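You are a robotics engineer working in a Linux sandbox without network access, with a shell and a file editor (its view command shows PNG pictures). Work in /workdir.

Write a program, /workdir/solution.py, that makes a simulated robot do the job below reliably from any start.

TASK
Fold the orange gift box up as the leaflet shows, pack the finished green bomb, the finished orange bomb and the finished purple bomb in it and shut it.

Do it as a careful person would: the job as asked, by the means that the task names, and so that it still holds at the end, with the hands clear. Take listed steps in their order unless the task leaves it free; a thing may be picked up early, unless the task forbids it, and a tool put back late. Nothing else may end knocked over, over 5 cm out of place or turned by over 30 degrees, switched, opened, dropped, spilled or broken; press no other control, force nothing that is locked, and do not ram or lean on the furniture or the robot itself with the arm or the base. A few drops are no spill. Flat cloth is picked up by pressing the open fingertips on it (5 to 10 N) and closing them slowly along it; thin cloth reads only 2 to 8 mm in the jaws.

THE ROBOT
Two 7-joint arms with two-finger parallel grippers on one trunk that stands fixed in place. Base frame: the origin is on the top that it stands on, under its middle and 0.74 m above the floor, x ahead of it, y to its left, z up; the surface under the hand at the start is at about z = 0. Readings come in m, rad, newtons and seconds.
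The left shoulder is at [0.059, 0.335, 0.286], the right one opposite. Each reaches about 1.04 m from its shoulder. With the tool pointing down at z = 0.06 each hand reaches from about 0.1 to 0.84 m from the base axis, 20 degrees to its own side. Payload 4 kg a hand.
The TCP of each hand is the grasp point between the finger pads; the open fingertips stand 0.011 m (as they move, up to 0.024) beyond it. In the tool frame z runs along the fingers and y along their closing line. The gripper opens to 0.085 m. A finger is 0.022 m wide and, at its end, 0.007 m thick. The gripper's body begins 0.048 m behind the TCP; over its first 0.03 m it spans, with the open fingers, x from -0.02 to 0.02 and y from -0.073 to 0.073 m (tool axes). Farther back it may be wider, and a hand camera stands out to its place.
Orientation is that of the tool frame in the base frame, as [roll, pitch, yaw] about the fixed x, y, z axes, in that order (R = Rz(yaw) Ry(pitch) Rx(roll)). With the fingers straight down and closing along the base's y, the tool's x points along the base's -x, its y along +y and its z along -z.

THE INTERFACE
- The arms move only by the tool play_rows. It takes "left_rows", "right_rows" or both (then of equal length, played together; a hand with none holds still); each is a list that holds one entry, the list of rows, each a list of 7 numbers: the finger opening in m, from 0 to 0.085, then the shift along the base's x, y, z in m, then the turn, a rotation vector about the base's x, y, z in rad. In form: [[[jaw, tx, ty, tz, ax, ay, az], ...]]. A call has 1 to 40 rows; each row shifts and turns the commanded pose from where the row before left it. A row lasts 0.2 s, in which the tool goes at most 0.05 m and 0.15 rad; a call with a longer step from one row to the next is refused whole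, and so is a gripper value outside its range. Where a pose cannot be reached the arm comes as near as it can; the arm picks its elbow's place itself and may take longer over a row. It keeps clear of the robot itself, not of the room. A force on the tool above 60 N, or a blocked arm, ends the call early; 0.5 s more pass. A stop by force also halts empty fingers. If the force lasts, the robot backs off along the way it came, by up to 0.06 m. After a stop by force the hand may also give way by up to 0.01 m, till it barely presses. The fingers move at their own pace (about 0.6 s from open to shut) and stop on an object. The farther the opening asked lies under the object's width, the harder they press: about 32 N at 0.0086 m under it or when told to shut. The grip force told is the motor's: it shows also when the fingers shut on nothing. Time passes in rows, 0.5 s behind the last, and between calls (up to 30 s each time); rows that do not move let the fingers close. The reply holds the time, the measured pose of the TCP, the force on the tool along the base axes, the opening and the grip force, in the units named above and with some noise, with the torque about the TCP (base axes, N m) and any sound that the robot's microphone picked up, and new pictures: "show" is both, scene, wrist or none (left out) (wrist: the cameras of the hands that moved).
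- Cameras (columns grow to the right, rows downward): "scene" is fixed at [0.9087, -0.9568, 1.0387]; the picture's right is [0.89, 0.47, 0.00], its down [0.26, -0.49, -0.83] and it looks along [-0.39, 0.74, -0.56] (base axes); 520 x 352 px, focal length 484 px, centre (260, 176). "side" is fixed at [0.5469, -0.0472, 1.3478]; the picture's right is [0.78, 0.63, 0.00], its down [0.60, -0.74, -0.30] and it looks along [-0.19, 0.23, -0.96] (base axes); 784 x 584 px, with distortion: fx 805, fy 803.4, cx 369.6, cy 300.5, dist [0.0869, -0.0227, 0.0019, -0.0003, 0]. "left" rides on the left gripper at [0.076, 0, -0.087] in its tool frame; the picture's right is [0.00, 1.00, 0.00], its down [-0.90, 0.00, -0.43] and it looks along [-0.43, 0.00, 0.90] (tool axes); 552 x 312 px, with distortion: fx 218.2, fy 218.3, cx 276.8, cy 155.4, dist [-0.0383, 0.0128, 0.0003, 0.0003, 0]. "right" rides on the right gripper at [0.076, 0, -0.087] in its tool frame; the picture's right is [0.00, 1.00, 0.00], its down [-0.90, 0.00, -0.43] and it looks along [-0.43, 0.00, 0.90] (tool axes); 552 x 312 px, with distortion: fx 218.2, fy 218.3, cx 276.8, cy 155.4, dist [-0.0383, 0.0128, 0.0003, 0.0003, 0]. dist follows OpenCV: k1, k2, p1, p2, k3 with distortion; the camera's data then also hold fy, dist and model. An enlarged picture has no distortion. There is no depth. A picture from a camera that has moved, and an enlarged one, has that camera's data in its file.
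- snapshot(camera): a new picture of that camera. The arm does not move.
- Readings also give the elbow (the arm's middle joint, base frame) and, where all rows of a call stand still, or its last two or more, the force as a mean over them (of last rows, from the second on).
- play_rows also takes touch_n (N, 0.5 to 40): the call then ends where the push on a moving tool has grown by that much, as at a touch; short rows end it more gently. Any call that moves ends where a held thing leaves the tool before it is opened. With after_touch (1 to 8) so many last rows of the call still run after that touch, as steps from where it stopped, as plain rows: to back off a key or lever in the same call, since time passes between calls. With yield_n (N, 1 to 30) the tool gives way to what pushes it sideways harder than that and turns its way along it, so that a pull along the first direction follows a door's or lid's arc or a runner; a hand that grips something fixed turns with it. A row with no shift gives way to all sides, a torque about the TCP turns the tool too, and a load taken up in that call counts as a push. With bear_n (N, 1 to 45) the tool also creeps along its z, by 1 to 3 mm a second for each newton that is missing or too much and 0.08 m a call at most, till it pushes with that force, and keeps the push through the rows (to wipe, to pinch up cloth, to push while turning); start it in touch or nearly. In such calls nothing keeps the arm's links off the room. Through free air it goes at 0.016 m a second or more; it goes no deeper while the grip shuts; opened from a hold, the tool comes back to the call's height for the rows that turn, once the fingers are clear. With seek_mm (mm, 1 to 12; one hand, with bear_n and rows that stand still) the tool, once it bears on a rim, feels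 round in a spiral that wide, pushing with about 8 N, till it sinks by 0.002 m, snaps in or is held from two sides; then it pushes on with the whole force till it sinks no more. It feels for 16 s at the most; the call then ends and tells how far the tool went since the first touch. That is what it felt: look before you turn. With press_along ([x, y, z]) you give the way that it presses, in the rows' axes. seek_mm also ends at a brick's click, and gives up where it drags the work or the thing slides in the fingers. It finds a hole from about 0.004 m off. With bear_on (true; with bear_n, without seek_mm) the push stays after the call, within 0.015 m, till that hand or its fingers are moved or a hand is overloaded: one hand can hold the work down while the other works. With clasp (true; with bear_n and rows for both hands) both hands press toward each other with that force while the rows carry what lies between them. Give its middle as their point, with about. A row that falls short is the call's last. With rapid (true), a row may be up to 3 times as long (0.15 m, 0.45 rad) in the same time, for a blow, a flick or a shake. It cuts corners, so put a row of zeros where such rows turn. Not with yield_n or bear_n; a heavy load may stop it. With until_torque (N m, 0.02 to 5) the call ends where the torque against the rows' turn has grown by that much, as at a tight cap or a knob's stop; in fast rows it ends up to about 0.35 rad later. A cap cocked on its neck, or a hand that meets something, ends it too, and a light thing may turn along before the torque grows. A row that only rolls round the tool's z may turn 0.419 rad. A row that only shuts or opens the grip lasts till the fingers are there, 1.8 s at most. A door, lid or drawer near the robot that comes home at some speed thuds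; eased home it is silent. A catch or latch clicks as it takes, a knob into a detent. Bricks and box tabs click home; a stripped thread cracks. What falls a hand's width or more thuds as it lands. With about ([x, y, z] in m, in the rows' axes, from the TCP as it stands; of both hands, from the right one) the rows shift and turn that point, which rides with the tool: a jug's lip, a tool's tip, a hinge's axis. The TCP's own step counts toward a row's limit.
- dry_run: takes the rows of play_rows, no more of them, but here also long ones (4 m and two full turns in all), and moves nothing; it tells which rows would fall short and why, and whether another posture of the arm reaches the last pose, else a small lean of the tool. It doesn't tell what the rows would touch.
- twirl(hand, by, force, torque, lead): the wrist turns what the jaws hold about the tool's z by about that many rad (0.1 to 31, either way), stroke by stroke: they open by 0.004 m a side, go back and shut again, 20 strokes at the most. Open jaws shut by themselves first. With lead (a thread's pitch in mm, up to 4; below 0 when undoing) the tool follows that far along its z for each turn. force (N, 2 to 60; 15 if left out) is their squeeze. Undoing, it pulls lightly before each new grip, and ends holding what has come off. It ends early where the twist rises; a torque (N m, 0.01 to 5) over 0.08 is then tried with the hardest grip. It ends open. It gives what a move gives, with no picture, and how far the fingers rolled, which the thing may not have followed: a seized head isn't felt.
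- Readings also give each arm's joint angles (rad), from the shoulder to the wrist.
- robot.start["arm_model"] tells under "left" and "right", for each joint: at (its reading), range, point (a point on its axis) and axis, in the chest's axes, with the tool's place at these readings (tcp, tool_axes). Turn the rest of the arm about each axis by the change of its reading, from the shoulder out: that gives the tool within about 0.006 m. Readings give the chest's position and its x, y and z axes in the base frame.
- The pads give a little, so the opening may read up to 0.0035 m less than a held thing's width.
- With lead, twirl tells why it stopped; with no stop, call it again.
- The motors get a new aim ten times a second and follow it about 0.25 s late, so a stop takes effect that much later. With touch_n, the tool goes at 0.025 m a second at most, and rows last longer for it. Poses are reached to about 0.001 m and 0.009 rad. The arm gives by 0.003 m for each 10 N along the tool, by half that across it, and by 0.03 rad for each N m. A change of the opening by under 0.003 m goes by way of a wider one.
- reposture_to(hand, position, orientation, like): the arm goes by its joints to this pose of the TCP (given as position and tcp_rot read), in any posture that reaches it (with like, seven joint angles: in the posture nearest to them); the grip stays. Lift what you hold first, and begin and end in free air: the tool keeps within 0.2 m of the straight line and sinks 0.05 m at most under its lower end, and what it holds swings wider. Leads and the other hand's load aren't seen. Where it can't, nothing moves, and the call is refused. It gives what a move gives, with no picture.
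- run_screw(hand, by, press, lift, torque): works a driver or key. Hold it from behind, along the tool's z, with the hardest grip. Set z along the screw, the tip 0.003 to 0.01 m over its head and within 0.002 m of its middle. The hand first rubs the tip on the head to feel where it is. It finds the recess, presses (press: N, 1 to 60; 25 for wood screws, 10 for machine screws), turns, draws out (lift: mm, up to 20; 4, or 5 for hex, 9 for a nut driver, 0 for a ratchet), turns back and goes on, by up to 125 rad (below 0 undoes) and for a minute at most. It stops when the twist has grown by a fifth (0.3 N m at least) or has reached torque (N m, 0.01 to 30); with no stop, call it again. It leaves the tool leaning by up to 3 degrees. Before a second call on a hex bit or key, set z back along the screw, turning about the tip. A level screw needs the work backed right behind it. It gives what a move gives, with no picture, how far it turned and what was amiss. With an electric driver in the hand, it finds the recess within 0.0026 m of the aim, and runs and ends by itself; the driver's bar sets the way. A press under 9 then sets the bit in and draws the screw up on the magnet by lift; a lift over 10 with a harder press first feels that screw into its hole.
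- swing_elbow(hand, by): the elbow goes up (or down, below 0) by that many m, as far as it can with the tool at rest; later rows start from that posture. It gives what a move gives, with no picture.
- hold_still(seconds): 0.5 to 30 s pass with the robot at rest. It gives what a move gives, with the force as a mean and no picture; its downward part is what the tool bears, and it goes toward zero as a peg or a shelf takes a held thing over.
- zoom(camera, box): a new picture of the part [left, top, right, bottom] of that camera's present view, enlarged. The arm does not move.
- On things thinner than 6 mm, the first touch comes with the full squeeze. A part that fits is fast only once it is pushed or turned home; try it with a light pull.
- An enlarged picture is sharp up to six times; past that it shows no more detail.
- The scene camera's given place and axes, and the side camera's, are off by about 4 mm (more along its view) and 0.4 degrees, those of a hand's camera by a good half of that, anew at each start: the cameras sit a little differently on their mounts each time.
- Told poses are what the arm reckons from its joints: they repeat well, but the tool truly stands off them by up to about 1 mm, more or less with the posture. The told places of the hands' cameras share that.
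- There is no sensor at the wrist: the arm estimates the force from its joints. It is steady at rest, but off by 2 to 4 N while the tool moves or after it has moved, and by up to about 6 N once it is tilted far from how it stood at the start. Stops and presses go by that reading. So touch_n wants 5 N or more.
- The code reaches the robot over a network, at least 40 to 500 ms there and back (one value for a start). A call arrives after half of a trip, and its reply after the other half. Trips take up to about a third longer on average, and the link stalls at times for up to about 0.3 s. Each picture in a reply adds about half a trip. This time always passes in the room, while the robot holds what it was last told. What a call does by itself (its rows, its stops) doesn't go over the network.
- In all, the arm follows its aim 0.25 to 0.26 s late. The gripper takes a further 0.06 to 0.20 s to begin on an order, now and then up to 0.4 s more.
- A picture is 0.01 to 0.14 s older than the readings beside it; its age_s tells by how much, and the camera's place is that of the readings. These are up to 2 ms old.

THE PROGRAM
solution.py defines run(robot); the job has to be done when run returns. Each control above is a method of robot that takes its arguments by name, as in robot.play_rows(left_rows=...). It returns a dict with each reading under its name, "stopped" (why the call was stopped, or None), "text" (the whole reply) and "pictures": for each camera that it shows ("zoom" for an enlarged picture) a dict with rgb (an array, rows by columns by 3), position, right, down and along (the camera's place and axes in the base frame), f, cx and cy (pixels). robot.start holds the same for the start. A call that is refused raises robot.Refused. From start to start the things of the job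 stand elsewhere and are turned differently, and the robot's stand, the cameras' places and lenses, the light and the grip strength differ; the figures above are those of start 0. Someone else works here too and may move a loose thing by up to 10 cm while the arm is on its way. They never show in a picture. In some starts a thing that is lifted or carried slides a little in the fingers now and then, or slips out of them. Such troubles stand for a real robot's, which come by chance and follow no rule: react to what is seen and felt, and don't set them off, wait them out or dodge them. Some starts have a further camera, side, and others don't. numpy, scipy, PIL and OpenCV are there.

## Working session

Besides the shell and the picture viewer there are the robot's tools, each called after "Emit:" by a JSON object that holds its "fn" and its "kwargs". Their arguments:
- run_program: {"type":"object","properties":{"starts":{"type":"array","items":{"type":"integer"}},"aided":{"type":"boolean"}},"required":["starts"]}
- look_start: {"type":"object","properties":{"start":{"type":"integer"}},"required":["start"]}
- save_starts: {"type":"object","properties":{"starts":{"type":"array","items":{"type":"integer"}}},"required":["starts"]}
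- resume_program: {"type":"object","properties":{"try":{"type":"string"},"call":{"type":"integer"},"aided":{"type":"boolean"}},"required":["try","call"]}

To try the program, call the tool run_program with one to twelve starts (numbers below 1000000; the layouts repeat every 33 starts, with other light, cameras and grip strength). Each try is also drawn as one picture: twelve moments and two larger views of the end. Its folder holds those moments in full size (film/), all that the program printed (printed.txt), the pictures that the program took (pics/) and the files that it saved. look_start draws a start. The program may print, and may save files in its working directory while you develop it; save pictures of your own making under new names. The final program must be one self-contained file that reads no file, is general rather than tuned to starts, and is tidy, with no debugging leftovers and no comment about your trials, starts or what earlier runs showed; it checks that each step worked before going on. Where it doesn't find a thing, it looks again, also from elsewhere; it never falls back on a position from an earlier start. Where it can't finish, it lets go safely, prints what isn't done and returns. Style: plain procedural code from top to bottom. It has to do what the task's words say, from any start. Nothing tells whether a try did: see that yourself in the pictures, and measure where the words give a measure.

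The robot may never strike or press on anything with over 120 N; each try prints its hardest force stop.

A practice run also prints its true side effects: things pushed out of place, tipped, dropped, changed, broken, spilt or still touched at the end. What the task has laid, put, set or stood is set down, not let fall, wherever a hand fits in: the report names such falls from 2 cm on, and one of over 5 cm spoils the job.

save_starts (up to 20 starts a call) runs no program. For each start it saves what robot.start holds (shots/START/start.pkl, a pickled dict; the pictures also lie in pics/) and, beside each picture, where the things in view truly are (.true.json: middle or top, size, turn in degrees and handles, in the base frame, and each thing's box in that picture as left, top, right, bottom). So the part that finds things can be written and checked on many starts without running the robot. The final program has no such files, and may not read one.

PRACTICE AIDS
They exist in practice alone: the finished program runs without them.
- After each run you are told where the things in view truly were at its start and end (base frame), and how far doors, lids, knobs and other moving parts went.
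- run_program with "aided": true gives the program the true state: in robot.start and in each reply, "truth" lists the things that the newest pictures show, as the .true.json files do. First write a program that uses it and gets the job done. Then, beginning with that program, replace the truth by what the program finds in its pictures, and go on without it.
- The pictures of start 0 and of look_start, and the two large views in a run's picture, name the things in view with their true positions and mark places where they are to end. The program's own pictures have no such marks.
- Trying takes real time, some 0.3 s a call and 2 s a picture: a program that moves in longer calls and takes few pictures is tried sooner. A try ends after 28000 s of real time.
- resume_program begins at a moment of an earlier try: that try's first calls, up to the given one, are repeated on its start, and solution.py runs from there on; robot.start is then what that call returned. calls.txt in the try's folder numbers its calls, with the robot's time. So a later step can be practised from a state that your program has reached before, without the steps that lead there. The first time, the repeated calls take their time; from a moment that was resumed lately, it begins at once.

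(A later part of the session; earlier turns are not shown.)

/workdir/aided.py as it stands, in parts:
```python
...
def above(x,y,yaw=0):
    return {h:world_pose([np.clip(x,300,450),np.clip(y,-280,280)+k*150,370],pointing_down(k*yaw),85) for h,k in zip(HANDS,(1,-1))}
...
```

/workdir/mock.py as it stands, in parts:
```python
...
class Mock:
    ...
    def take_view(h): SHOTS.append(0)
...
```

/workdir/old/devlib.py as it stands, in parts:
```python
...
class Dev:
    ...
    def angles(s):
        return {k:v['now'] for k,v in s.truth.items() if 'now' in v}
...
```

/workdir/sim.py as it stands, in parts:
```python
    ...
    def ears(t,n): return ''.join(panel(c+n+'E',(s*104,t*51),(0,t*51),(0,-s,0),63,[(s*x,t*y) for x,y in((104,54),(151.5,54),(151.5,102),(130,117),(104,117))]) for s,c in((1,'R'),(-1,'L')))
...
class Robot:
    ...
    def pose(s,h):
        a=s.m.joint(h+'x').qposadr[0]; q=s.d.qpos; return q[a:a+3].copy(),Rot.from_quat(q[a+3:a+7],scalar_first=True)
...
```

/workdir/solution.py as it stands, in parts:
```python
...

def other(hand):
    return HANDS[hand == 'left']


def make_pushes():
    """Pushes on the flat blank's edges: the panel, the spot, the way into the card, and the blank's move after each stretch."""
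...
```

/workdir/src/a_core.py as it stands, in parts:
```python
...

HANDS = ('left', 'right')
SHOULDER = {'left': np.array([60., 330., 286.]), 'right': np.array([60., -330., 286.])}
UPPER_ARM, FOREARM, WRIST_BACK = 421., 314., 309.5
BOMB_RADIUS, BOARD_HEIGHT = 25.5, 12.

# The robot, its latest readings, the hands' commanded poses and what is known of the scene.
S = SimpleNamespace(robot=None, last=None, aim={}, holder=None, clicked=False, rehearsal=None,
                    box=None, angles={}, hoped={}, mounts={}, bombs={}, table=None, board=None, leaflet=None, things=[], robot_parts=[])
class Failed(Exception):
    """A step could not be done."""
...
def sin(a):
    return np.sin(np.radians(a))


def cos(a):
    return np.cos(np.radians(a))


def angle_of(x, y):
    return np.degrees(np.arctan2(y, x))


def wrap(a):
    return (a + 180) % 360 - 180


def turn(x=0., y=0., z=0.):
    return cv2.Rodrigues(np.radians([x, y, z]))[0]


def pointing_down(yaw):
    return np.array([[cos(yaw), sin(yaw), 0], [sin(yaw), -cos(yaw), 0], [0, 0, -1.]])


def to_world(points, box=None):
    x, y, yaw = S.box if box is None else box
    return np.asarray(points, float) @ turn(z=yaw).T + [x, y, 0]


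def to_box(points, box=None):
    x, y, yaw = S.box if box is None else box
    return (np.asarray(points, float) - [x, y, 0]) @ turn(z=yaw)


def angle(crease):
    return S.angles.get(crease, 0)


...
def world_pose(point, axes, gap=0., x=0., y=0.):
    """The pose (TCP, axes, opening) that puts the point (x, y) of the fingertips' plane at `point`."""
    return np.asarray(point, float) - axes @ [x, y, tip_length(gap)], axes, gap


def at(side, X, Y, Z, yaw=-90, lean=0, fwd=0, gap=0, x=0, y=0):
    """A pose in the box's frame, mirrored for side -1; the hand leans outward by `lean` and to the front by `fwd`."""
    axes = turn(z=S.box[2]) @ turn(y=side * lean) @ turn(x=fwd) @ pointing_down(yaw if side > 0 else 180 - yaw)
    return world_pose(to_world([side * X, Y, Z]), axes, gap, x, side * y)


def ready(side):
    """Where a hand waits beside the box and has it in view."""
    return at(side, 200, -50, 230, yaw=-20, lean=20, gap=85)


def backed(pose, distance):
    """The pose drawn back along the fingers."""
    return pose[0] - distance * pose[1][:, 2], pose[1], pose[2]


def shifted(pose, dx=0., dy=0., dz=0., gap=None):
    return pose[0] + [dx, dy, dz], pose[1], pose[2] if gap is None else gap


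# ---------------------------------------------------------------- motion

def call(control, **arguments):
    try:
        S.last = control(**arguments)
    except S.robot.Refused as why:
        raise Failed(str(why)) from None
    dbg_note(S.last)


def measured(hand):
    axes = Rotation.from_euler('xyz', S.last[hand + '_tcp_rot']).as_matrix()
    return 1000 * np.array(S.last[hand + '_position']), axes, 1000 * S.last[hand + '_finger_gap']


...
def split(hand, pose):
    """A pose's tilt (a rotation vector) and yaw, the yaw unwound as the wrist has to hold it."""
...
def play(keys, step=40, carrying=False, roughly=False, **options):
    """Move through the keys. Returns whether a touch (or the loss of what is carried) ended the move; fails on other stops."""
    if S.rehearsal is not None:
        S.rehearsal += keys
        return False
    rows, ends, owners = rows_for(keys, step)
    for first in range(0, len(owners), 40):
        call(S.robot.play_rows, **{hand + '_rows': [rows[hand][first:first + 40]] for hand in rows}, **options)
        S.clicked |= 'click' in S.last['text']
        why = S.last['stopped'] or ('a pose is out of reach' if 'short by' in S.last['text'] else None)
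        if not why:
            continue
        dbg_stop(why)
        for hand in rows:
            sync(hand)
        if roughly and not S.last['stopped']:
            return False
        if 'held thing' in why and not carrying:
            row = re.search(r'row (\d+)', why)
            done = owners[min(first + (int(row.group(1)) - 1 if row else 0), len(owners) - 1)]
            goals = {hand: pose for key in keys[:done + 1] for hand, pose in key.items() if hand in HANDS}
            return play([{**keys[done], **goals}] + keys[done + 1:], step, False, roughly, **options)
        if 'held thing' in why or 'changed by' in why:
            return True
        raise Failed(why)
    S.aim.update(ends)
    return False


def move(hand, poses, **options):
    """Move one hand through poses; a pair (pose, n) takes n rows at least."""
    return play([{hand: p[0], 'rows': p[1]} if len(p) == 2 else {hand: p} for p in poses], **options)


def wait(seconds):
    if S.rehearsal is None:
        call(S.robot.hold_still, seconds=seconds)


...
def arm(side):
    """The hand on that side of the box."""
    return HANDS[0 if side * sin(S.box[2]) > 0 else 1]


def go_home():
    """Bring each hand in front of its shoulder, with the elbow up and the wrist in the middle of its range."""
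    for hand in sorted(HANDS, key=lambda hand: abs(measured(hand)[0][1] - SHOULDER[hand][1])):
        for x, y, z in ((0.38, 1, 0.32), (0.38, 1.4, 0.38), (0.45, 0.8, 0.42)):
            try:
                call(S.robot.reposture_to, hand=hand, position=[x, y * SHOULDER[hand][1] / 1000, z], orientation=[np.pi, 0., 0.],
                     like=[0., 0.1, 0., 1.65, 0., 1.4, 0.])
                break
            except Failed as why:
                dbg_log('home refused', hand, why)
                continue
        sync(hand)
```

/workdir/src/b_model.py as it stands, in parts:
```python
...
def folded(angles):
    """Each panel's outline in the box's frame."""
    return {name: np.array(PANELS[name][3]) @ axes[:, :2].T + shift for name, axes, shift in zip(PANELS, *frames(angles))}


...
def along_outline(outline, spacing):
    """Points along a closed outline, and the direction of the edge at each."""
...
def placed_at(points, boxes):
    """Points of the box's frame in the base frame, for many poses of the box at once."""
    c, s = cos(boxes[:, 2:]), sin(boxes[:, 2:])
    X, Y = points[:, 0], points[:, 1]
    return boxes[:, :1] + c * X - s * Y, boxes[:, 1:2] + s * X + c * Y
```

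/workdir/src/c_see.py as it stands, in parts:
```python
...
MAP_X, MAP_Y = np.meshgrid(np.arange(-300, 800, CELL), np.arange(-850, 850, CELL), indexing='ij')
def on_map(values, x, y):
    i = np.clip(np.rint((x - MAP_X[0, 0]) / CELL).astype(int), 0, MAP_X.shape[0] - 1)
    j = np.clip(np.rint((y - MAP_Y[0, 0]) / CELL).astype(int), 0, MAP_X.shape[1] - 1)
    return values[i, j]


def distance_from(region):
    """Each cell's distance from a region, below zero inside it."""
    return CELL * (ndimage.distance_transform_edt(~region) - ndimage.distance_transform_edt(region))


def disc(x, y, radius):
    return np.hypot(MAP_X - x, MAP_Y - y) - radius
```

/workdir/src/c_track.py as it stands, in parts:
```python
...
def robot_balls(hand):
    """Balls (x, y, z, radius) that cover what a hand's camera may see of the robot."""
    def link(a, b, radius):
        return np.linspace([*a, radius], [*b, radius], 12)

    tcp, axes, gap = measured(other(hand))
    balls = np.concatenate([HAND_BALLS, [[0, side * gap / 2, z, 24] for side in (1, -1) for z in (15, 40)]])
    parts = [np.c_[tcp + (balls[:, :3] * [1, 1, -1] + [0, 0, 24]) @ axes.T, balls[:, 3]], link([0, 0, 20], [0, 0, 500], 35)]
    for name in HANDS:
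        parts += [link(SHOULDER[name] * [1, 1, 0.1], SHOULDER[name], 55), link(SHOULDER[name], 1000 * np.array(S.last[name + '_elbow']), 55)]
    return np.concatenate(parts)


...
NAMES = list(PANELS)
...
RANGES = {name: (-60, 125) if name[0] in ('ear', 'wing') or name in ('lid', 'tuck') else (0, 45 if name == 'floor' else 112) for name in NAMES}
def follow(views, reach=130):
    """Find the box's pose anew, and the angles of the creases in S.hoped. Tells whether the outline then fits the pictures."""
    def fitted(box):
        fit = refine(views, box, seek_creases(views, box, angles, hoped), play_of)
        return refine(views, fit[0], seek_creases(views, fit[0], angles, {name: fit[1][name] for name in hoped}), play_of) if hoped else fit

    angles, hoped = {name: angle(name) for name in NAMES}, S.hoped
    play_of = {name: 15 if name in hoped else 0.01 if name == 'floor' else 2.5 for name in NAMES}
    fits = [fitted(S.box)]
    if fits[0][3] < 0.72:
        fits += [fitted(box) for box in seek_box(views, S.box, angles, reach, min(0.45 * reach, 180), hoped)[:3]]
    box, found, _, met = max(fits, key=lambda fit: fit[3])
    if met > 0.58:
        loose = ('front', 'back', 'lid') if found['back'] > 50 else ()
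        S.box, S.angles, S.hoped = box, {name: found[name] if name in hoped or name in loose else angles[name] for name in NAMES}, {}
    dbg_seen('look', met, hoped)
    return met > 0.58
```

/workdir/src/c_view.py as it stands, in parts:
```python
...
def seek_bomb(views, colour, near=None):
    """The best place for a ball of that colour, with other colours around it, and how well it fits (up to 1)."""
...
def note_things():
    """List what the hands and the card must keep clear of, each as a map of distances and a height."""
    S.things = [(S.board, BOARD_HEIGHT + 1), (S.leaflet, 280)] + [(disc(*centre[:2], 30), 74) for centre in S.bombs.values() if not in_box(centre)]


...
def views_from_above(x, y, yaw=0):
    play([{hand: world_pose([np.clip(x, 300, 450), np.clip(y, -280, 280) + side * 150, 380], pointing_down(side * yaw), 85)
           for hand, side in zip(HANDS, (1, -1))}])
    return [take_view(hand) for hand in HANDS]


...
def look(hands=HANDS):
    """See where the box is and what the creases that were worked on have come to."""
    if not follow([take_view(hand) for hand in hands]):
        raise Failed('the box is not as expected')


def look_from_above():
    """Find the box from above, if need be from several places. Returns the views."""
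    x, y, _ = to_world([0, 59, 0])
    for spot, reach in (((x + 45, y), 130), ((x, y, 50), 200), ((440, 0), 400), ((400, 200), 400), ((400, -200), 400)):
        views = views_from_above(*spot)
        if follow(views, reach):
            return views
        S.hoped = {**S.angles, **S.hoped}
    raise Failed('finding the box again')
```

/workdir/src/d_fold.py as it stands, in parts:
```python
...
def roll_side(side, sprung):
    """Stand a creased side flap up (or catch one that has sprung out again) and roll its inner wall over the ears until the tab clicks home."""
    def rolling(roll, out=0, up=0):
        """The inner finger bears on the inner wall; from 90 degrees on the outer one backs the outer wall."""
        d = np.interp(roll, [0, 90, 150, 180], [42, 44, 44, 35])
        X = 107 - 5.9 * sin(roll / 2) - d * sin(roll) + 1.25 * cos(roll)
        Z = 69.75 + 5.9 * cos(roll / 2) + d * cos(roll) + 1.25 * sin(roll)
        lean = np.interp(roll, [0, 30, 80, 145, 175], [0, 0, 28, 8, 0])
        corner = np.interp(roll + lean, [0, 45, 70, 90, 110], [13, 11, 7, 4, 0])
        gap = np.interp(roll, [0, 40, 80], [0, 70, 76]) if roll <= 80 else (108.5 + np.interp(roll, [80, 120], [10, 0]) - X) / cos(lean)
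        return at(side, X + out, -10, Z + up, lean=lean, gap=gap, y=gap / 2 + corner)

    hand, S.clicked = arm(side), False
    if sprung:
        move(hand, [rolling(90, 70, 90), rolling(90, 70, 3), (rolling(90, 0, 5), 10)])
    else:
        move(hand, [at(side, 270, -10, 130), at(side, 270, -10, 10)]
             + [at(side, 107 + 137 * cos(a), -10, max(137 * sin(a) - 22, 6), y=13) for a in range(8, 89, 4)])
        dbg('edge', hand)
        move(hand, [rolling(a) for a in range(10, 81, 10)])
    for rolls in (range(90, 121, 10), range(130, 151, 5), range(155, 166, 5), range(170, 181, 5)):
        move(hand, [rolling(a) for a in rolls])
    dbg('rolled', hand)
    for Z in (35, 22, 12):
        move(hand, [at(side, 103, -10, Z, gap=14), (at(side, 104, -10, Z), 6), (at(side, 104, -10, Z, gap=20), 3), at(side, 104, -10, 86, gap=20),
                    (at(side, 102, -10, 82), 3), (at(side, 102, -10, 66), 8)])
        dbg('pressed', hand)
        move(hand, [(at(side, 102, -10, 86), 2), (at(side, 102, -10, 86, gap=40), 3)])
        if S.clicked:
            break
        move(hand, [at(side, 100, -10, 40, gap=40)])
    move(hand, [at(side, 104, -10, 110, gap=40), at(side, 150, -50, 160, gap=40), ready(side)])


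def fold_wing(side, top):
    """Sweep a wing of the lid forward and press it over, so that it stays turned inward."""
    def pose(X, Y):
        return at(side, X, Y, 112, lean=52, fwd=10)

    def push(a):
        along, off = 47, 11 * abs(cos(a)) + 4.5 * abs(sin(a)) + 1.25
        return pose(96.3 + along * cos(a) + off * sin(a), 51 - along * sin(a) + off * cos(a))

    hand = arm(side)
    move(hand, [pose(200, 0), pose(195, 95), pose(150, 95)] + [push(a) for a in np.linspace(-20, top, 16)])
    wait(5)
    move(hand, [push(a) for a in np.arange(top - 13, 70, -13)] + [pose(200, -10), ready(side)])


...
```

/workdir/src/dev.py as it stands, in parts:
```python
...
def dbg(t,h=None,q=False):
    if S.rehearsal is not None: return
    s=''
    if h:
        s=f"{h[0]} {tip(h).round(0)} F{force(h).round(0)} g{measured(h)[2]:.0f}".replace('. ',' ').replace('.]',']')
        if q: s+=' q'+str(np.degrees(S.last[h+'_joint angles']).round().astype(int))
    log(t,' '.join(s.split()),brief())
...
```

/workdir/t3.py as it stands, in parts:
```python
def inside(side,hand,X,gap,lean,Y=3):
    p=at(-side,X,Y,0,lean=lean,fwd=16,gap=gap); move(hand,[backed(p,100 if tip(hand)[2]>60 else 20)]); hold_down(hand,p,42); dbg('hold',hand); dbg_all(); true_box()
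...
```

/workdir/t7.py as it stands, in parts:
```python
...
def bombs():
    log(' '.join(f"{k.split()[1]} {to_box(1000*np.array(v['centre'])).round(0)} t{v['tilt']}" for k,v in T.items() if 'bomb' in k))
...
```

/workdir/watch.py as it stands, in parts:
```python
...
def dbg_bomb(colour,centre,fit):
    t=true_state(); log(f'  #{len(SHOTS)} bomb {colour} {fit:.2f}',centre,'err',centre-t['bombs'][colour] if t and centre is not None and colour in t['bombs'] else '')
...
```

```bash
cd /workdir && mkdir -p old/060 && cp src/*.py old/060/ && cat > src/d_place.py <<'EOF'


# ---------------------------------------------------------------- where to work
# A `room` is a function that tells, for many poses of the box, how far some steps stay from all limits (-inf once it is under `least`).

# Balls that cover a hand: x, y and the distance behind the fingertips in the tool frame, and the radius.
HAND_BALLS = np.array([[0, 0, 8, 13], [0, 0, 45, 28], [0, 42, 78, 24], [0, -42, 78, 24], [0, 0, 130, 45], [80, 0, 122, 24],
                       [55, 25, 172, 30], [55, -25, 172, 30], [0, 0, 230, 45], [0, 0, 333, 50]], float)


def hand_balls(tcp, axes):
    return tcp[..., None, :] + (HAND_BALLS[:, :3] * [1, 1, -1] + [0, 0, 24]) @ axes.T


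def rehearse(steps):
    """The poses, in the box's frame, that each side's hand takes in these steps, those taken together, and the spots that are pressed on."""
    kept = S.box, S.aim, S.holder
    S.box, S.aim, S.rehearsal = (0, 0, 90), dict(S.aim), []
    for step, *arguments in steps:
        step(*arguments)
    poses, pairs = {side: [] for side in SIDES}, []
    for key in S.rehearsal:
        for side in SIDES:
            if key.get(arm(side)):
                poses[side].append((to_box(key[arm(side)][0]), turn(z=-90) @ key[arm(side)][1]))
        if all(poses.values()):
            pairs.append([poses[side][-1] for side in SIDES])
    pressed = [to_box(key['pressed']) for key in S.rehearsal if 'pressed' in key]
    (S.box, S.aim, S.holder), S.rehearsal = kept, None
    return poses, pairs, pressed


def thinned(rows, size):
    """One of the rows for each cell of that size."""
    return rows[np.unique(np.round(rows / size), axis=0, return_index=True)[1]]


def dot(a, b):
    return (a * b).sum(-1, keepdims=True)


def elbow_for(hand, wrist):
    """Where the elbow is when it is up."""
    length = np.linalg.norm(wrist - SHOULDER[hand], axis=-1, keepdims=True)
    out = (wrist - SHOULDER[hand]) / length
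    up = [0, 0, 1] - out * out[..., 2:]
    run = np.clip((UPPER_ARM ** 2 - FOREARM ** 2 + length ** 2) / (2 * length), -UPPER_ARM, UPPER_ARM)
    return SHOULDER[hand] + run * out + up * np.sqrt((UPPER_ARM ** 2 - run ** 2) / (dot(up, up) + 1e-9))


def reach_margin(hand, tcp, fingers, camera):
    """How far, in mm or quarter degrees, an arm with its elbow up is from the limits of its elbow and wrist."""
    wrist = tcp - WRIST_BACK * fingers
    length, forearm = np.linalg.norm(wrist - SHOULDER[hand], axis=-1, keepdims=True), (wrist - elbow_for(hand, wrist)) / FOREARM
    bend = np.degrees(np.arccos(np.clip(dot(forearm, fingers), -1, 1)))
    roll = np.degrees(np.arccos(np.clip(dot(forearm, camera) / (sin(bend) + 1e-6), -1, 1)))
    return np.min([length - 250, 720 - length, 4 * (112 - bend), 4 * (bend - 8), 4 * (168 - roll)], 0)[..., 0]


def clearance(x, y, z, radius, obstacles):
    """How far balls stay from the obstacles."""
    return np.min([np.maximum(on_map(distance, x, y), z - height) - radius for distance, height in obstacles], 0).min(-1)


def hand_room(hand, tcp, axes, obstacles):
    """How much room a hand and its arm have at these places of the TCP."""
    return np.minimum(clearance(*np.moveaxis(hand_balls(tcp, axes), -1, 0), HAND_BALLS[:, 3], obstacles),
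                      reach_margin(hand, tcp, axes[:, 2], axes[:, 0]))


def card_points(shapes):
    """Points along the card's edges, for each of these sets of crease angles."""
    return thinned(np.concatenate([along_outline(outline, 25)[0] for angles in shapes for outline in folded(angles).values()]), 20)


def card_room(boxes, card):
    """How far the card stays from other things; lying flat it passes under the robot."""
    room = clearance(*placed_at(card, boxes), card[:, 2], 5, S.things)
    raised = card[card[:, 2] > 10]
    return np.minimum(room, clearance(*placed_at(raised, boxes), raised[:, 2], -5, S.robot_parts)) if len(raised) else room


def table_room(boxes, pressed=()):
    support = np.array([[90, 25, 0], [-90, 25, 0], [90, -25, 0], [-90, -25, 0], *pressed])
    return on_map(S.table, *placed_at(support, boxes)).min(-1) - 5


def ball_room(boxes, balls):
    return clearance(*placed_at(balls, boxes), balls[:, 2], balls[:, 3], S.things + S.robot_parts)


def as_row(pose):
    """A pose as nine numbers of like weight: its TCP, the way of its fingers and the way to its camera."""
    return [*pose[0], *(300 * pose[1][:, 2]), *(100 * pose[1][:, 0])]


def from_rows(rows, boxes):
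    """The TCPs, fingers and cameras of such rows in the base frame, for many poses of the box."""
    return [np.stack(np.broadcast_arrays(*placed_at(part, boxes * [shift, shift, 1]), part[:, 2]), -1)
            for part, shift in ((rows[:, :3], 1), (rows[:, 3:6] / 300, 0), (rows[:, 6:9] / 100, 0))]


def arm_room(boxes, rows, side, hand):
    """The reach of the given hand, or else of the hand on that side of the box."""
    room = np.zeros(len(boxes))
    for name in HANDS:
        mine = np.full(len(boxes), name == hand) if hand else (side * sin(boxes[:, 2]) > 0) == (name == 'left')
        room[mine] = reach_margin(name, *from_rows(rows, boxes[mine])).min(-1)
    return room


def arms_apart(boxes, pairs):
    """How far each arm stays from the other arm and its hand, and the box from a turn at which the hands would change sides."""
    ends, chains = [np.stack(from_rows(rows, boxes)) for rows in (pairs[:, :9], pairs[:, 9:])], []
    for hand, (mine, others) in zip(HANDS, (ends, ends[::-1])):
        tcp, fingers, _ = np.where(sin(boxes[:, 2, None, None]) > 0, mine, others)
        wrist = tcp - WRIST_BACK * fingers
        elbow = elbow_for(hand, wrist)
        chains.append([(SHOULDER[hand] + elbow) / 2, elbow, (elbow + wrist) / 2, wrist, (2 * wrist + tcp) / 3])
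    gaps = [np.linalg.norm(a - b, axis=-1).min(-1) for i, a in enumerate(chains[0]) for j, b in enumerate(chains[1]) if min(i, j) < 3]
    return np.minimum(np.min(gaps, 0) - 130, 200 * abs(sin(boxes[:, 2])) - 10)


def room_within(limits):
    def room(boxes, least=-np.inf):
        margin = np.min([np.full(len(boxes), 99.)] + [apart(boxes, place) - 15 for place in S.too_tight], 0)
        for limit, *arguments in limits:
            for part in np.array_split(np.flatnonzero(margin >= least), len(boxes) // 3000 + 1):
                margin[part] = np.minimum(margin[part], limit(boxes[part], *arguments))
        return np.where(margin < least, -np.inf, margin)
    return room


def room_for(steps, shapes, hand=None):
    """The room of these steps, in which the card takes these shapes; with `hand`, that hand does them alone."""
    poses, pairs, pressed = rehearse(steps)
    limits = [(table_room, pressed), (card_room, card_points(shapes))]
    for side in filter(poses.get, SIDES):
        balls = np.concatenate([np.c_[hand_balls(*pose), HAND_BALLS[:, 3]] for pose in poses[side]])
        limits += [(arm_room, thinned(np.array([as_row(pose) for pose in poses[side]]), 40), side, hand), (ball_room, thinned(balls, 20))]
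    if pairs:
        limits += [(arms_apart, thinned(np.array([as_row(a) + as_row(b) for a, b in pairs]), 70))]
    return room_within(limits)


def any_of(rooms):
    return lambda boxes, least=-np.inf: np.max([room(boxes, least) for room in rooms], 0)


def all_of(rooms):
    return lambda boxes, least=-np.inf: room_within([(room, least) for room in rooms])(boxes, least)


def roomiest(rooms):
    """The key of the room that is largest where the box now is."""
    return max(rooms, key=lambda key: rooms[key](S.box[None])[0])


def lattice(*ranges):
    return np.stack(np.meshgrid(*ranges, indexing='ij'), -1).reshape(-1, len(ranges)).astype(float)


def offset(a, b):
    """The step from the pose b of the box to a."""
    step = np.array(a, float) - b
    step[..., 2] = wrap(step[..., 2])
    return step


def apart(a, b):
    """How far two poses of the box lie apart, as its outer parts feel it."""
    return np.linalg.norm(offset(a, b) * [1, 1, 2.6], axis=-1)


def best_place(room, effort=lambda boxes: 0):
    """The best pose of the box and the room that it leaves."""
    def ranked(boxes, least):
        margin = room(boxes, least)
        order = np.argsort(0.04 * abs(wrap(boxes[:, 2] - 90)) + 0.015 * apart(boxes, S.box) + effort(boxes) - np.minimum(margin, 26))
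        return boxes[order], margin[order]

    places = lattice(range(115, 520, 15), range(-360, 361, 20), range(-175, 180, 10))
    for least in (5, -30, -150):
        boxes, margin = ranked(places, least)
        if margin[0] > -np.inf:
            break
    around = lattice(range(-10, 11, 5), range(-12, 13, 6), range(-6, 7, 3))
    for count in (12, 1):
        boxes, margin = ranked((boxes[:count, None] + around).reshape(-1, 3), margin[0])
    return boxes[0], margin[0]


# ---------------------------------------------------------------- moving the box

def park(hand):
    """Take a hand out of the other's way."""
    travel({hand: world_pose([330, 1.55 * SHOULDER[hand][1], 300], pointing_down(0))})


def make_pushes():
    """Pushes on the flat blank's edges: the panel, the spot, the way into the card, and the blank's move after each stretch."""
    middle, radius, stretches = np.array([0., 48., 0.]), 168., np.array([0, 8, 16, 28, 44, 62, 82, 105, 130])
    pushes = []
    for side in SIDES:
        for panel, X, Y, inward in (
                ('front', 30, -119, 90), ('front', 80, -119, 90), (('ear', side, -1), 151.5, -84, 180), (('ear', side, 1), 151.5, 84, 180),
                (('inner', side), 188, -49, 90), (('inner', side), 228, -47, 90), (('inner', side), 188, 49, -90),
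                (('inner', side), 228, 47, -90), (('inner', side), 248.5, -28, 180), (('inner', side), 248.5, 28, 180),
                (('wing', side), 158, 179, 180), (('wing', side), 135, 201, -110), ('tuck', 94, 245, 180), ('tuck', 45, 282, -90)):
            spot, normal = np.array([side * X, Y, 0.]), np.array([side * cos(inward), sin(inward), 0.])
            for slant in (-12, 0, 12):
                way = turn(z=slant) @ normal
                spin = np.cross(spot - middle, way)[2] / radius ** 2
                moves = [[*(middle + t * np.sinc(spin * t / 2 / np.pi) * turn(z=np.degrees(spin * t / 2)) @ way
                            - turn(z=np.degrees(spin * t)) @ middle)[:2], np.degrees(spin * t)]
                         for t in stretches / np.hypot(1, spin * radius)]
                pushes.append((panel, spot, normal, moves))
    return pushes


def composed(boxes, moves):
    """Poses of the box after moves given in its own frame."""
    c, s = cos(boxes[..., 2]), sin(boxes[..., 2])
    return boxes + np.stack(np.broadcast_arrays(c * moves[..., 0] - s * moves[..., 1], s * moves[..., 0] + c * moves[..., 1], moves[..., 2]), -1)


def tabulated(function):
    """A quick stand-in for a function of the box's pose."""
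    table = np.stack([function(lattice(range(40, 581, 15), range(-450, 451, 15), [yaw])).reshape(37, 61) for yaw in range(-180, 181, 6)], -1)
    return lambda boxes: ndimage.map_coordinates(table, np.moveaxis((offset(boxes, 0) - [40, -450, -180]) / [15, 15, 6], -1, 0), order=1, cval=-99)


def cell_of(boxes, centre):
    """The poses' cells in a grid that is finest around the centre."""
    steps = offset(boxes, centre) * [1, 1, 2.6]
    return np.int32(np.clip(np.rint(np.sign(steps) * np.sqrt(abs(steps) / 1.5)), -20, 20) + 20) @ [41 * 41, 41, 1]


def push_search():
    """A function that searches all series of pushes. It yields, push by push, the poses newly reached (one for each cell around a centre),
    the nearest first, and the first push of the series to that one: the hand, its axes, the spot, the way in and the blank's poses."""
    shape, card = folded(S.angles), card_points([S.angles])
    spots, normals, moves = map(np.array, zip(*[push[1:] for push in make_pushes() if shape[push[0]][:, 2].max() < 4]))
    clear = tabulated(lambda boxes: np.minimum(card_room(boxes, card), table_room(boxes) + 8))
    ground, ways = np.stack([MAP_X, MAP_Y, 0 * MAP_X], -1), [(hand, pointing_down(yaw)) for yaw in (0, 90, -90) for hand in HANDS]
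    finger_rooms = np.stack([np.min([hand_room(hand, ground + [0, 0, 24], axes, S.things + S.robot_parts), S.table - 6,
                                     reach_margin(hand, ground + [0, 0, 160], axes[:, 2], axes[:, 0])], 0) for hand, axes in ways], -1)
    finger_rooms = np.minimum(finger_rooms, 30 + 10 * np.array([axes[0, 0] for _, axes in ways]))

    def search(centre):
        beam, firsts, seen, least = S.box[None], None, [], min(clear(S.box[None])[0] - 2, 8)
        while len(beam):
            boxes = composed(beam[:, None, None], moves)
            tips = composed(boxes, (spots - 14 * normals)[:, None])
            rooms = np.minimum.accumulate(on_map(finger_rooms, tips[..., 0], tips[..., 1]), 2)
            free = np.logical_and.accumulate(clear(boxes) > least, -1) & (rooms.max(-1) > 8)
            free[..., 0] = False
            found = np.argwhere(free)[np.argsort(apart(boxes[free], centre))]
            cells, index = np.unique(cell_of(boxes[tuple(found.T)], centre), return_index=True)
            found = found[np.sort(index[~np.isin(cells, seen)])]
            firsts = [firsts[i] if firsts else (*ways[rooms[i, j, k].argmax()], spots[j], normals[j], boxes[i, j, :k + 1]) for i, j, k in found]
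            beam, seen = boxes[tuple(found.T)], np.union1d(seen, cells)
            if firsts:
                yield beam, firsts[0]
    return search


def plan_push(search, goal):
    """The first of a few pushes that bring the blank nearest to the goal."""
    best = apart(S.box, goal), None
    for count, (boxes, first) in enumerate(search(goal), 1):
        best = min(best, (apart(boxes[0], goal) + 5 * count, first), key=lambda plan: plan[0])
        if best[0] < 5 * count + 8:
            break
    return best[1]


def push_blank(hand, axes, spot, normal, boxes):
    def finger(box, off=0., z=-1.):
        way = turn(z=box[2]) @ normal
        return world_pose(to_world(spot, box) - way * (off + abs(way @ axes) @ [11, 7, 0]) + [0, 0, z], axes)

    hover = max(card_points([S.angles])[:, 2].max() + 30, 130)
    park(other(hand))
    travel({hand: finger(boxes[0], 6, hover)})
    move(hand, [finger(boxes[0], 6, 25), (finger(boxes[0], 6), 4)] + [finger(box) for box in boxes] + [finger(boxes[-1], 4)], step=7)
    move(hand, [finger(boxes[-1], 4, hover)])
    S.box = boxes[-1]
    dbg('pushed to %s' % S.box, hand)


def push_into(room, slack):
    """Push the blank, with a look after each push, to the best place that pushes can reach."""
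    search, pushes = push_search(), np.full(41 ** 3, 100)
    for count, (boxes, _) in enumerate(search(S.box), 1):
        pushes[cell_of(boxes, S.box)] = count
    goal, margin = best_place(room, lambda boxes: 0.7 * pushes[cell_of(boxes, S.box)])
    dbg('room %.0f, %.0f at %s' % (room(S.box[None])[0], margin, goal))
    for count in range(24):
        push = room(S.box[None])[0] < min(margin, 20) - slack - count / 3 and plan_push(search, goal)
        if not push:
            break
        push_blank(*push)
        look_from_above()


def on_front_wall(side, yaw, Z=45, gap=0, box=None):
    box = S.box if box is None else box
    return world_pose(to_world([side * 30, -51, Z], box), pointing_down(box[2] + yaw), gap)


def reach_front_wall(side, yaw):
    move(arm(side), [on_front_wall(side, yaw, 200), on_front_wall(side, yaw)])


def plan_carry(goal):
    """The grip and the box's poses for the first stretch of a way to the goal, straight or by one stop, on which all has room."""
    def stretches(starts, ends):
        ways = starts[..., None, :] + np.linspace(0, 1, 13)[:, None] * offset(ends, starts)[..., None, :]
        margins = np.array([room(ways[:, 1:].reshape(-1, 3), -30).reshape(len(ways), -1).min(1) for room in rooms])
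        return ways, margins.argmax(0), margins.max(0)

    grips = [(hand, side, yaw) for hand in HANDS for side in SIDES for yaw in (0, 180)]
    rooms = [room_for([(reach_front_wall, side, yaw)], [S.angles], hand) for hand, side, yaw in grips]
    stops = goal[None]
    if stretches(S.box, stops)[2][0] < 5:
        stops = np.r_[stops, lattice(range(130, 520, 25), range(-360, 361, 30), range(-180, 180, 15))]
        stops = stops[(any_of(rooms)(stops, 5) > 0) | (apart(stops, goal) == 0)]
    ways, best, margins = stretches(S.box, stops)
    choice = np.argmax(np.min([margins, stretches(stops, goal)[2]], 0).clip(-99, 10) - 0.01 * (apart(stops, S.box) + apart(stops, goal)))
    return *grips[best[choice]], ways[choice]


def carry(hand, side, yaw, way):
    """Slide the box along a way, holding it by its front wall."""
    park(other(hand))
    travel({hand: on_front_wall(side, yaw, 200, 30)})
    move(hand, [on_front_wall(side, yaw, 45, 30), (on_front_wall(side, yaw), 6)])
    move(hand, [on_front_wall(side, yaw, 47, 0, box) for box in way[::2]] + [on_front_wall(side, yaw, 45, 0, way[-1])], step=12)
    S.box = way[-1]
    move(hand, [(on_front_wall(side, yaw, 45, 30), 4), on_front_wall(side, yaw, 200, 30)])
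    dbg('carried to %s' % S.box, hand)


def carry_into(room, slack):
    goal, margin = best_place(room)
    dbg('room %.0f, %.0f at %s' % (room(S.box[None])[0], margin, goal))
    for _ in range(3):
        if room(S.box[None])[0] < min(margin, 20) - slack:
            carry(*plan_carry(goal))
            look_from_beside()


def make_room(room, slack=5):
    """See the box anew, and push or carry it until the coming steps have room."""
    if angle('front') > 70:
        look_from_beside()
        if room(S.box[None])[0] < 10:
            carry_into(room, slack)
    else:
        if room(S.box[None])[0] < 10:
            push_into(room, slack)
        look_from_beside()
EOF
python3 - <<'EOF'
import re
p='src/a_core.py'; s=open(p).read()
s=s.replace("HANDS = ('left', 'right')\n","HANDS, SIDES = ('left', 'right'), (1, -1)\n")
s=s.replace("holder=None, clicked=False, rehearsal=None,","holder=None, clicked=False, rehearsal=None, too_tight=[],")
s=s.replace('''def ready(side):
    """Where a hand waits beside the box and has it in view."""
    return at(side, 200, -50, 230, yaw=-20, lean=20, gap=85)
''','''def ready(side):
    """Where a hand waits and has the box in view: as nearly abreast of it as there is room for."""
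    def swung(by):
        place, axes, gap = at(side, 200, -50, 230, yaw=-20, lean=20, gap=85)
        return to_world(turn(z=-side * by) @ to_box(place)), turn(z=-side * by) @ axes, gap

    if S.rehearsal is not None:
        return ()
    return max(map(swung, (0, 12, -12, 24, 36, -24, 48)), key=lambda pose: min(hand_room(arm(side), *pose[:2], S.things + S.robot_parts), 10))
''')
s=s.replace('''        raise Failed(str(why)) from None
''','''        raise Failed(str(why)) from None
    S.clicked |= 'click' in S.last['text']
''')
s=s.replace('''        S.clicked |= 'click' in S.last['text']
        why =''','''        why =''')
s=s.replace('''def wait(seconds):''','''def travel(goals):
    """Bring hands to their poses, over the top of all that stands on the table."""
    def high(pose):
        return shifted(pose, dz=max(CRUISE - pose[0][2], 0))

    far = [hand for hand in goals if np.linalg.norm((goals[hand][0] - S.aim[hand][0])[:2]) > 50]
    if far:
        play([{hand: high(poses[hand]) for hand in far} for poses in (S.aim, goals)], roughly=True)
    if any(not np.allclose(a, b, atol=0.01) for hand in goals for a, b in zip(goals[hand], S.aim[hand])):
        play([goals])


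def wait(seconds):''')
s=s.replace("BOMB_RADIUS, BOARD_HEIGHT = 25.5, 12.\n","BOMB_RADIUS, BOARD_HEIGHT = 25.5, 12.\nCRUISE = 300.  # the TCP's height at which a hand and its load pass over the open lid\n")
s=s.replace('''def go_home():''','''def other(hand):
    return HANDS[hand == 'left']


def go_home():''')
open(p,'w').write(s)

p='src/c_view.py'; s=open(p).read()
s=s.replace('''    play([{hand: world_pose([np.clip(x, 300, 450), np.clip(y, -280, 280) + side * 150, 380], pointing_down(side * yaw), 85)
           for hand, side in zip(HANDS, (1, -1))}])''','''    travel({hand: world_pose([np.clip(x, 300, 450), np.clip(y, -280, 280) + side * 150, 380], pointing_down(side * yaw), 85)
            for hand, side in zip(HANDS, SIDES)})''')
s=s.replace('''def look_from_above():''','''def look_from_beside():
    travel({arm(side): ready(side) for side in SIDES})
    look()


def look_from_above():''')
open(p,'w').write(s)

p='src/c_track.py'; s=open(p).read()
s=s.replace("np.c_[tcp + (balls[:, :3] * [1, 1, -1] + [0, 0, 24]) @ axes.T, balls[:, 3]]","np.c_[tcp + (balls[:, :3] * [1, 1, -1] + [0, 0, 24]) @ axes.T, balls[:, 3]]")
s=s.replace("{name: found[name] if name in hoped or name in loose else angles[name] for name in NAMES}, {}",
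 "{name: np.clip(found[name], *RANGES[name]) if name in (*hoped, *loose) else angles[name] for name in NAMES}, {}")
open(p,'w').write(s)
EOF
grep -n "RANGES" src/*.py | cut -c1-200
```

```text
src/c_track.py:248:                angles = max((shape for shape in tries if all(RANGES[name][0] <= shape[name] <= RANGES[name][1] for name in ways) or shape == angles),
src/c_track.py:255:RANGES = {name: (-60, 125) if name[0] in ('ear', 'wing') or name in ('lid', 'tuck') else (0, 45 if name == 'floor' else 112) for name in NAMES}
src/c_track.py:272:        S.box, S.angles, S.hoped = box, {name: np.clip(found[name], *RANGES[name]) if name in (*hoped, *loose) else angles[name] for name in NAMES}, {}
```

```bash
cd /workdir && grep -c "" src/*.py && grep -n "def travel\|def ready\|def other\|def look_from_beside\|SIDES = \|CRUISE =" src/*.py && python3 - <<'EOF'
p='src/d_place.py'; s=open(p).read()
a=s.index('def carry_into(')
s=s[:a]+'''def carry_into(room, slack):
    goal, margin = best_place(room)
    dbg('room %.0f, %.0f at %s' % (room(S.box[None])[0], margin, goal))
    for _ in range(4):
        if room(S.box[None])[0] < min(margin, 20) - slack and apart(S.box, goal) > 5:
            carry(*plan_carry(goal))
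            look_from_above()


def make_room(room, slack=5):
    """Push or carry the box until the coming steps have room, bring the hands to its sides and look at it."""
    if room(S.box[None])[0] < 10:
        (carry_into if angle('front') > 70 else push_into)(room, slack)
    travel({arm(side): ready(side) for side in SIDES})
    look()
'''
open(p,'w').write(s)

p='src/c_view.py'; s=open(p).read()
s=s.replace('''def look_from_beside():
    travel({arm(side): ready(side) for side in SIDES})
    look()


''','')
open(p,'w').write(s)

p='src/d_fold.py'; s=open(p).read()
a=s.index("    hand, S.clicked = arm(side), False\n"); b=s.index("def fold_wing(")
s=s[:a]+'''    hand, S.clicked = arm(side), False
    if sprung:
        move(hand, [rolling(90, 70, 90), rolling(90, 70, 3), (rolling(90, 0, 5), 10)])
    else:
        move(hand, [at(side, 270, -10, 130), at(side, 270, -10, 10)]
             + [at(side, 107 + 137 * cos(a), -10, max(137 * sin(a) - 22, 6), y=13) for a in range(8, 89, 4)])
        dbg('edge', hand)
        move(hand, [rolling(a) for a in range(10, 81, 10)])
    for rolls in (range(90, 121, 10), range(130, 151, 5), range(155, 166, 5)):
        move(hand, [rolling(a) for a in rolls])
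    dbg('rolled', hand)


def straddle_side(side):
    move(arm(side), [at(side, 104, -10, 130, gap=40), at(side, 100, -10, 33, gap=40)])


def seat_tab(side):
    """Pinch a rolled side wall, ever lower, and draw it down until its tab clicks into the slot; then press its top."""
    hand = arm(side)
    for Z in (33, 23, 14):
        move(hand, [(at(side, 104, -10, Z, gap=14), 3), (at(side, 104, -10, Z), 8)])
        move(hand, [(at(side, 104, -10, Z - 9), 5)])
        dbg('down', hand)
        if S.clicked and S.rehearsal is None:
            break
    move(hand, [(at(side, 104, -10, Z - 9, gap=20), 3), at(side, 104, -10, 86, gap=20), (at(side, 102, -10, 82), 3), (at(side, 102, -10, 66), 8)])
    dbg('pressed', hand)
    move(hand, [(at(side, 102, -10, 86), 2), at(side, 104, -10, 110), at(side, 150, -50, 160), ready(side)])


'''+s[b:]
s=s.replace("[0, 30, 80, 145, 175], [0, 0, 28, 8, 0]","[0, 30, 80, 145, 165], [0, 0, 28, 8, 0]")
s=s.replace("and roll its inner wall over the ears until the tab clicks home.","and roll its inner wall over the ears.")
open(p,'w').write(s)
EOF
cat > src/e_pack.py <<'EOF'


# ---------------------------------------------------------------- packing

def around_bomb(centre, axes, gap):
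    """The pose with the pads' ends just past a bomb's middle."""
    return world_pose(centre + 3.5 * axes[:, 2], axes, gap)


def way_in(X, fwd, gap):
    """The poses that bring a bomb down over the front wall and onto the box's floor."""
    axes = at(1, 0, 0, 0, fwd=fwd)[1]
    return [around_bomb(to_world([X, Y, Z]), axes, gap) for Y, Z in ((-45, 280), (-45, 205), (-8, 138), (-3, 62), (-3, 27))]


def reach_in(fwd):
    move(arm(1), way_in(0, fwd, 50))


def ways_to_grip(centre, obstacles):
    """The room that each hand has at a bomb, for each turn of the hand."""
    return {hand: [min(hand_room(hand, *around_bomb(centre + [0, 0, z], pointing_down(yaw), 50)[:2], obstacles) for z in (0, 120, 245))
                   for yaw in range(-180, 180, 30)] for hand in HANDS}


def packing_room():
    """The room to reach into the box with a hand that gets at the bombs, the box being well clear of them."""
    def clear_of_bombs(boxes):
        return clearance(*placed_at(card, boxes), 0, 0, [(disc(*centre[:2], 75), 1) for centre in outside])

    card, outside = card_points([S.angles]), [centre for centre in S.bombs.values() if not in_box(centre)]
    rooms = {hand: any_of([room_for([(reach_in, fwd)], [S.angles], hand) for fwd in (0, 20)]) for hand in HANDS}
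    able = set()
    for centre in outside:
        margins = {hand: max(room) for hand, room in ways_to_grip(centre, tall_things()).items()}
        able.add(tuple(hand for hand in HANDS if margins[hand] >= min(20, max(margins.values()))))
    return all_of([any_of([rooms[hand] for hand in hands]) for hands in able] + [room_within([(clear_of_bombs,)])])


def tall_things():
    return [thing for thing in S.things if thing[1] > 100] + S.robot_parts


def choose_grip(centre, X):
    """The hand, its lean and its axes at the bomb that suit both the picking and the putting."""
    def worth(choice):
        hand, fwd, axes = choice
        picking, putting = [around_bomb(centre + [0, 0, z], axes, 50) for z in (0, 120, 245)], way_in(X, fwd, 50)
        room = min([hand_room(hand, *pose[:2], tall_things() + box) for pose in picking] + [hand_room(hand, *pose[:2], tall_things()) for pose in putting])
        swing = abs(split(hand, picking[0])[1] - split(hand, putting[0])[1])
        return min(room, 40) - 0.5 * fwd - 0.03 * swing - 0.01 * abs(centre[1] - SHOULDER[hand][1])

    X_, Y_, _ = np.moveaxis(to_box(np.stack([MAP_X, MAP_Y, 0 * MAP_X], -1)), -1, 0)
    box = [(distance_from((abs(X_) < 110) & (Y_ > front) & (Y_ < back)), height) for front, back, height in ((-55, 55, 72), (0, 105, 230))]
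    return max(((hand, fwd, turn(z=yaw) @ at(1, 0, 0, 0, fwd=fwd)[1]) for hand in HANDS for fwd in (0, 10, 20) for yaw in range(-180, 180, 10)), key=worth)


def holds_bomb(hand):
    return 46 < measured(hand)[2] < 56 and S.last[hand + '_grip_force'] > 1.5


def in_box(centre):
    X, Y, _ = to_box(centre)
    return abs(X) < 100 and abs(Y) < 48


def find_again(colour):
    """Look for a bomb from above. One that was let go over the box and is not seen anywhere else lies in it."""
    last = S.bombs[colour]
    for x, y in [(last[0] + 60, last[1])] + [(440, 0), (300, 280), (300, -280)] * (not in_box(last)):
        centre, fit = seek_bomb(views_from_above(x, y), colour, last)
        dbg_bomb(colour, centre, fit)
        if fit > 0.35:
            S.bombs[colour] = centre
            break
    else:
        if not in_box(last):
            raise Failed(f'the {colour} bomb is not to be seen')
    note_things()


def pick_up(colour, hand, axes):
    """Home in on a bomb, close on it gently and lift it. Returns the pose in which it was gripped."""
    first = S.bombs[colour]
    travel({hand: around_bomb(first + [0, 0, 245], axes, 72)})
    for height in (170, 60):
        for _ in range(3):
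            aimed = S.bombs[colour]
            move(hand, [around_bomb(aimed + [0, 0, height], axes, 72)])
            centre, fit = seek_bomb([take_view(hand)], colour, aimed)
            dbg_bomb(colour, centre, fit)
            if fit < 0.35 or np.linalg.norm(centre - first) > 25:
                raise Failed(f'the {colour} bomb is no longer where it was')
            S.bombs[colour] = centre
            if np.linalg.norm(centre - aimed) < 10:
                break
    move(hand, [around_bomb(centre + [0, 0, 45], axes, 72), (around_bomb(centre, axes, 72), 5), (around_bomb(centre, axes, 56), 3)])
    for gap in (52, 48, 45):
        move(hand, [(shifted(S.aim[hand], gap=gap), 4)])
        dbg('closed %s' % S.last[hand + '_grip_force'], hand)
        if S.last[hand + '_grip_force'] > 3:
            break
    gripped = S.aim[hand]
    if not holds_bomb(hand) or move(hand, [(shifted(gripped, dz=15), 3), shifted(gripped, dz=115)], carrying=True):
        raise Failed(f'the {colour} bomb was not picked up')
    return gripped


def put_in(colour, hand, fwd, X, gripped):
    """Carry the held bomb over the box, look at the box once more and set the bomb down in it; if that cannot be done, put it back."""
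    def carry_to(poses, step):
        lost = move(hand, poses, step=step, carrying=True) or not holds_bomb(hand)
        S.bombs[colour] = measured(hand)[0]
        if lost:
            raise Failed(f'the {colour} bomb slipped')

    gap = gripped[2]
    try:
        carry_to([high(gripped)] + way_in(X, fwd, gap)[:2], 35)
        look([hand])
        path = way_in(X, fwd, gap)
        carry_to([path[2], path[3], (path[4], 6)], 25)
    except Failed:
        if holds_bomb(hand):
            carry_to([high(S.aim[hand]), high(gripped), shifted(gripped, dz=15), (gripped, 3)], 25)
        raise
    dbg('down', hand)
    move(hand, [(shifted(path[4], gap=gap + 6), 3), shifted(path[2], gap=gap + 6)])


def pack(colour, side):
    """Set a bomb down near the box's middle, slide it to that side (0: leave it there) and see that it is inside."""
    def finger(X, Z):
        return at(side, X, 0, Z, fwd=fwd, y=-7)

    hand, fwd, axes = choose_grip(S.bombs[colour], 15 * side)
    dbg('grip %s %s %s %.0f' % (colour, hand, fwd, angle_of(*axes[:2, 0])))
    park(other(hand))
    if in_box(S.bombs[colour]):
        travel({hand: way_in(0, fwd, 0)[1]})
    else:
        put_in(colour, hand, fwd, 15 * side, pick_up(colour, hand, axes))
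    if side:
        move(hand, [finger(-25, 135), finger(-25, 17), (finger(31, 17), 10), finger(20, 17), finger(0, 135)])
    move(hand, [way_in(0, fwd, 0)[1]])
    find_again(colour)
    if in_box(S.bombs[colour]):
        del S.bombs[colour]
EOF
python3 - <<'EOF'
p='/workdir/src/a_core.py'; s=open(p).read()
s=s.replace('''    def high(pose):
        return shifted(pose, dz=max(CRUISE - pose[0][2], 0))

''','')
s=s.replace('''# ---------------------------------------------------------------- motion
''','''def high(pose):
    return shifted(pose, dz=max(CRUISE - pose[0][2], 0))


# ---------------------------------------------------------------- motion
''')
open(p,'w').write(s)
EOF
```

```text
src/a_core.py:273
src/b_model.py:74
src/c_see.py:21
src/c_track.py:274
src/c_view.py:154
src/d_fold.py:218
src/d_place.py:363
src/dev.py:42
src/e_pack.py:118
src/f_shut.py:67
src/g_main.py:204
src/a_core.py:9:HANDS, SIDES = ('left', 'right'), (1, -1)
src/a_core.py:13:CRUISE = 300.  # the TCP's height at which a hand and its load pass over the open lid
src/a_core.py:80:def ready(side):
src/a_core.py:201:def travel(goals):
src/a_core.py:258:def other(hand):
src/c_track.py:109:RIM_PANEL, RIM_POINT, RIM_ALONG, RIM_OUT, PANEL_SIDES = make_rims()
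src/c_view.py:141:def look_from_beside():
```

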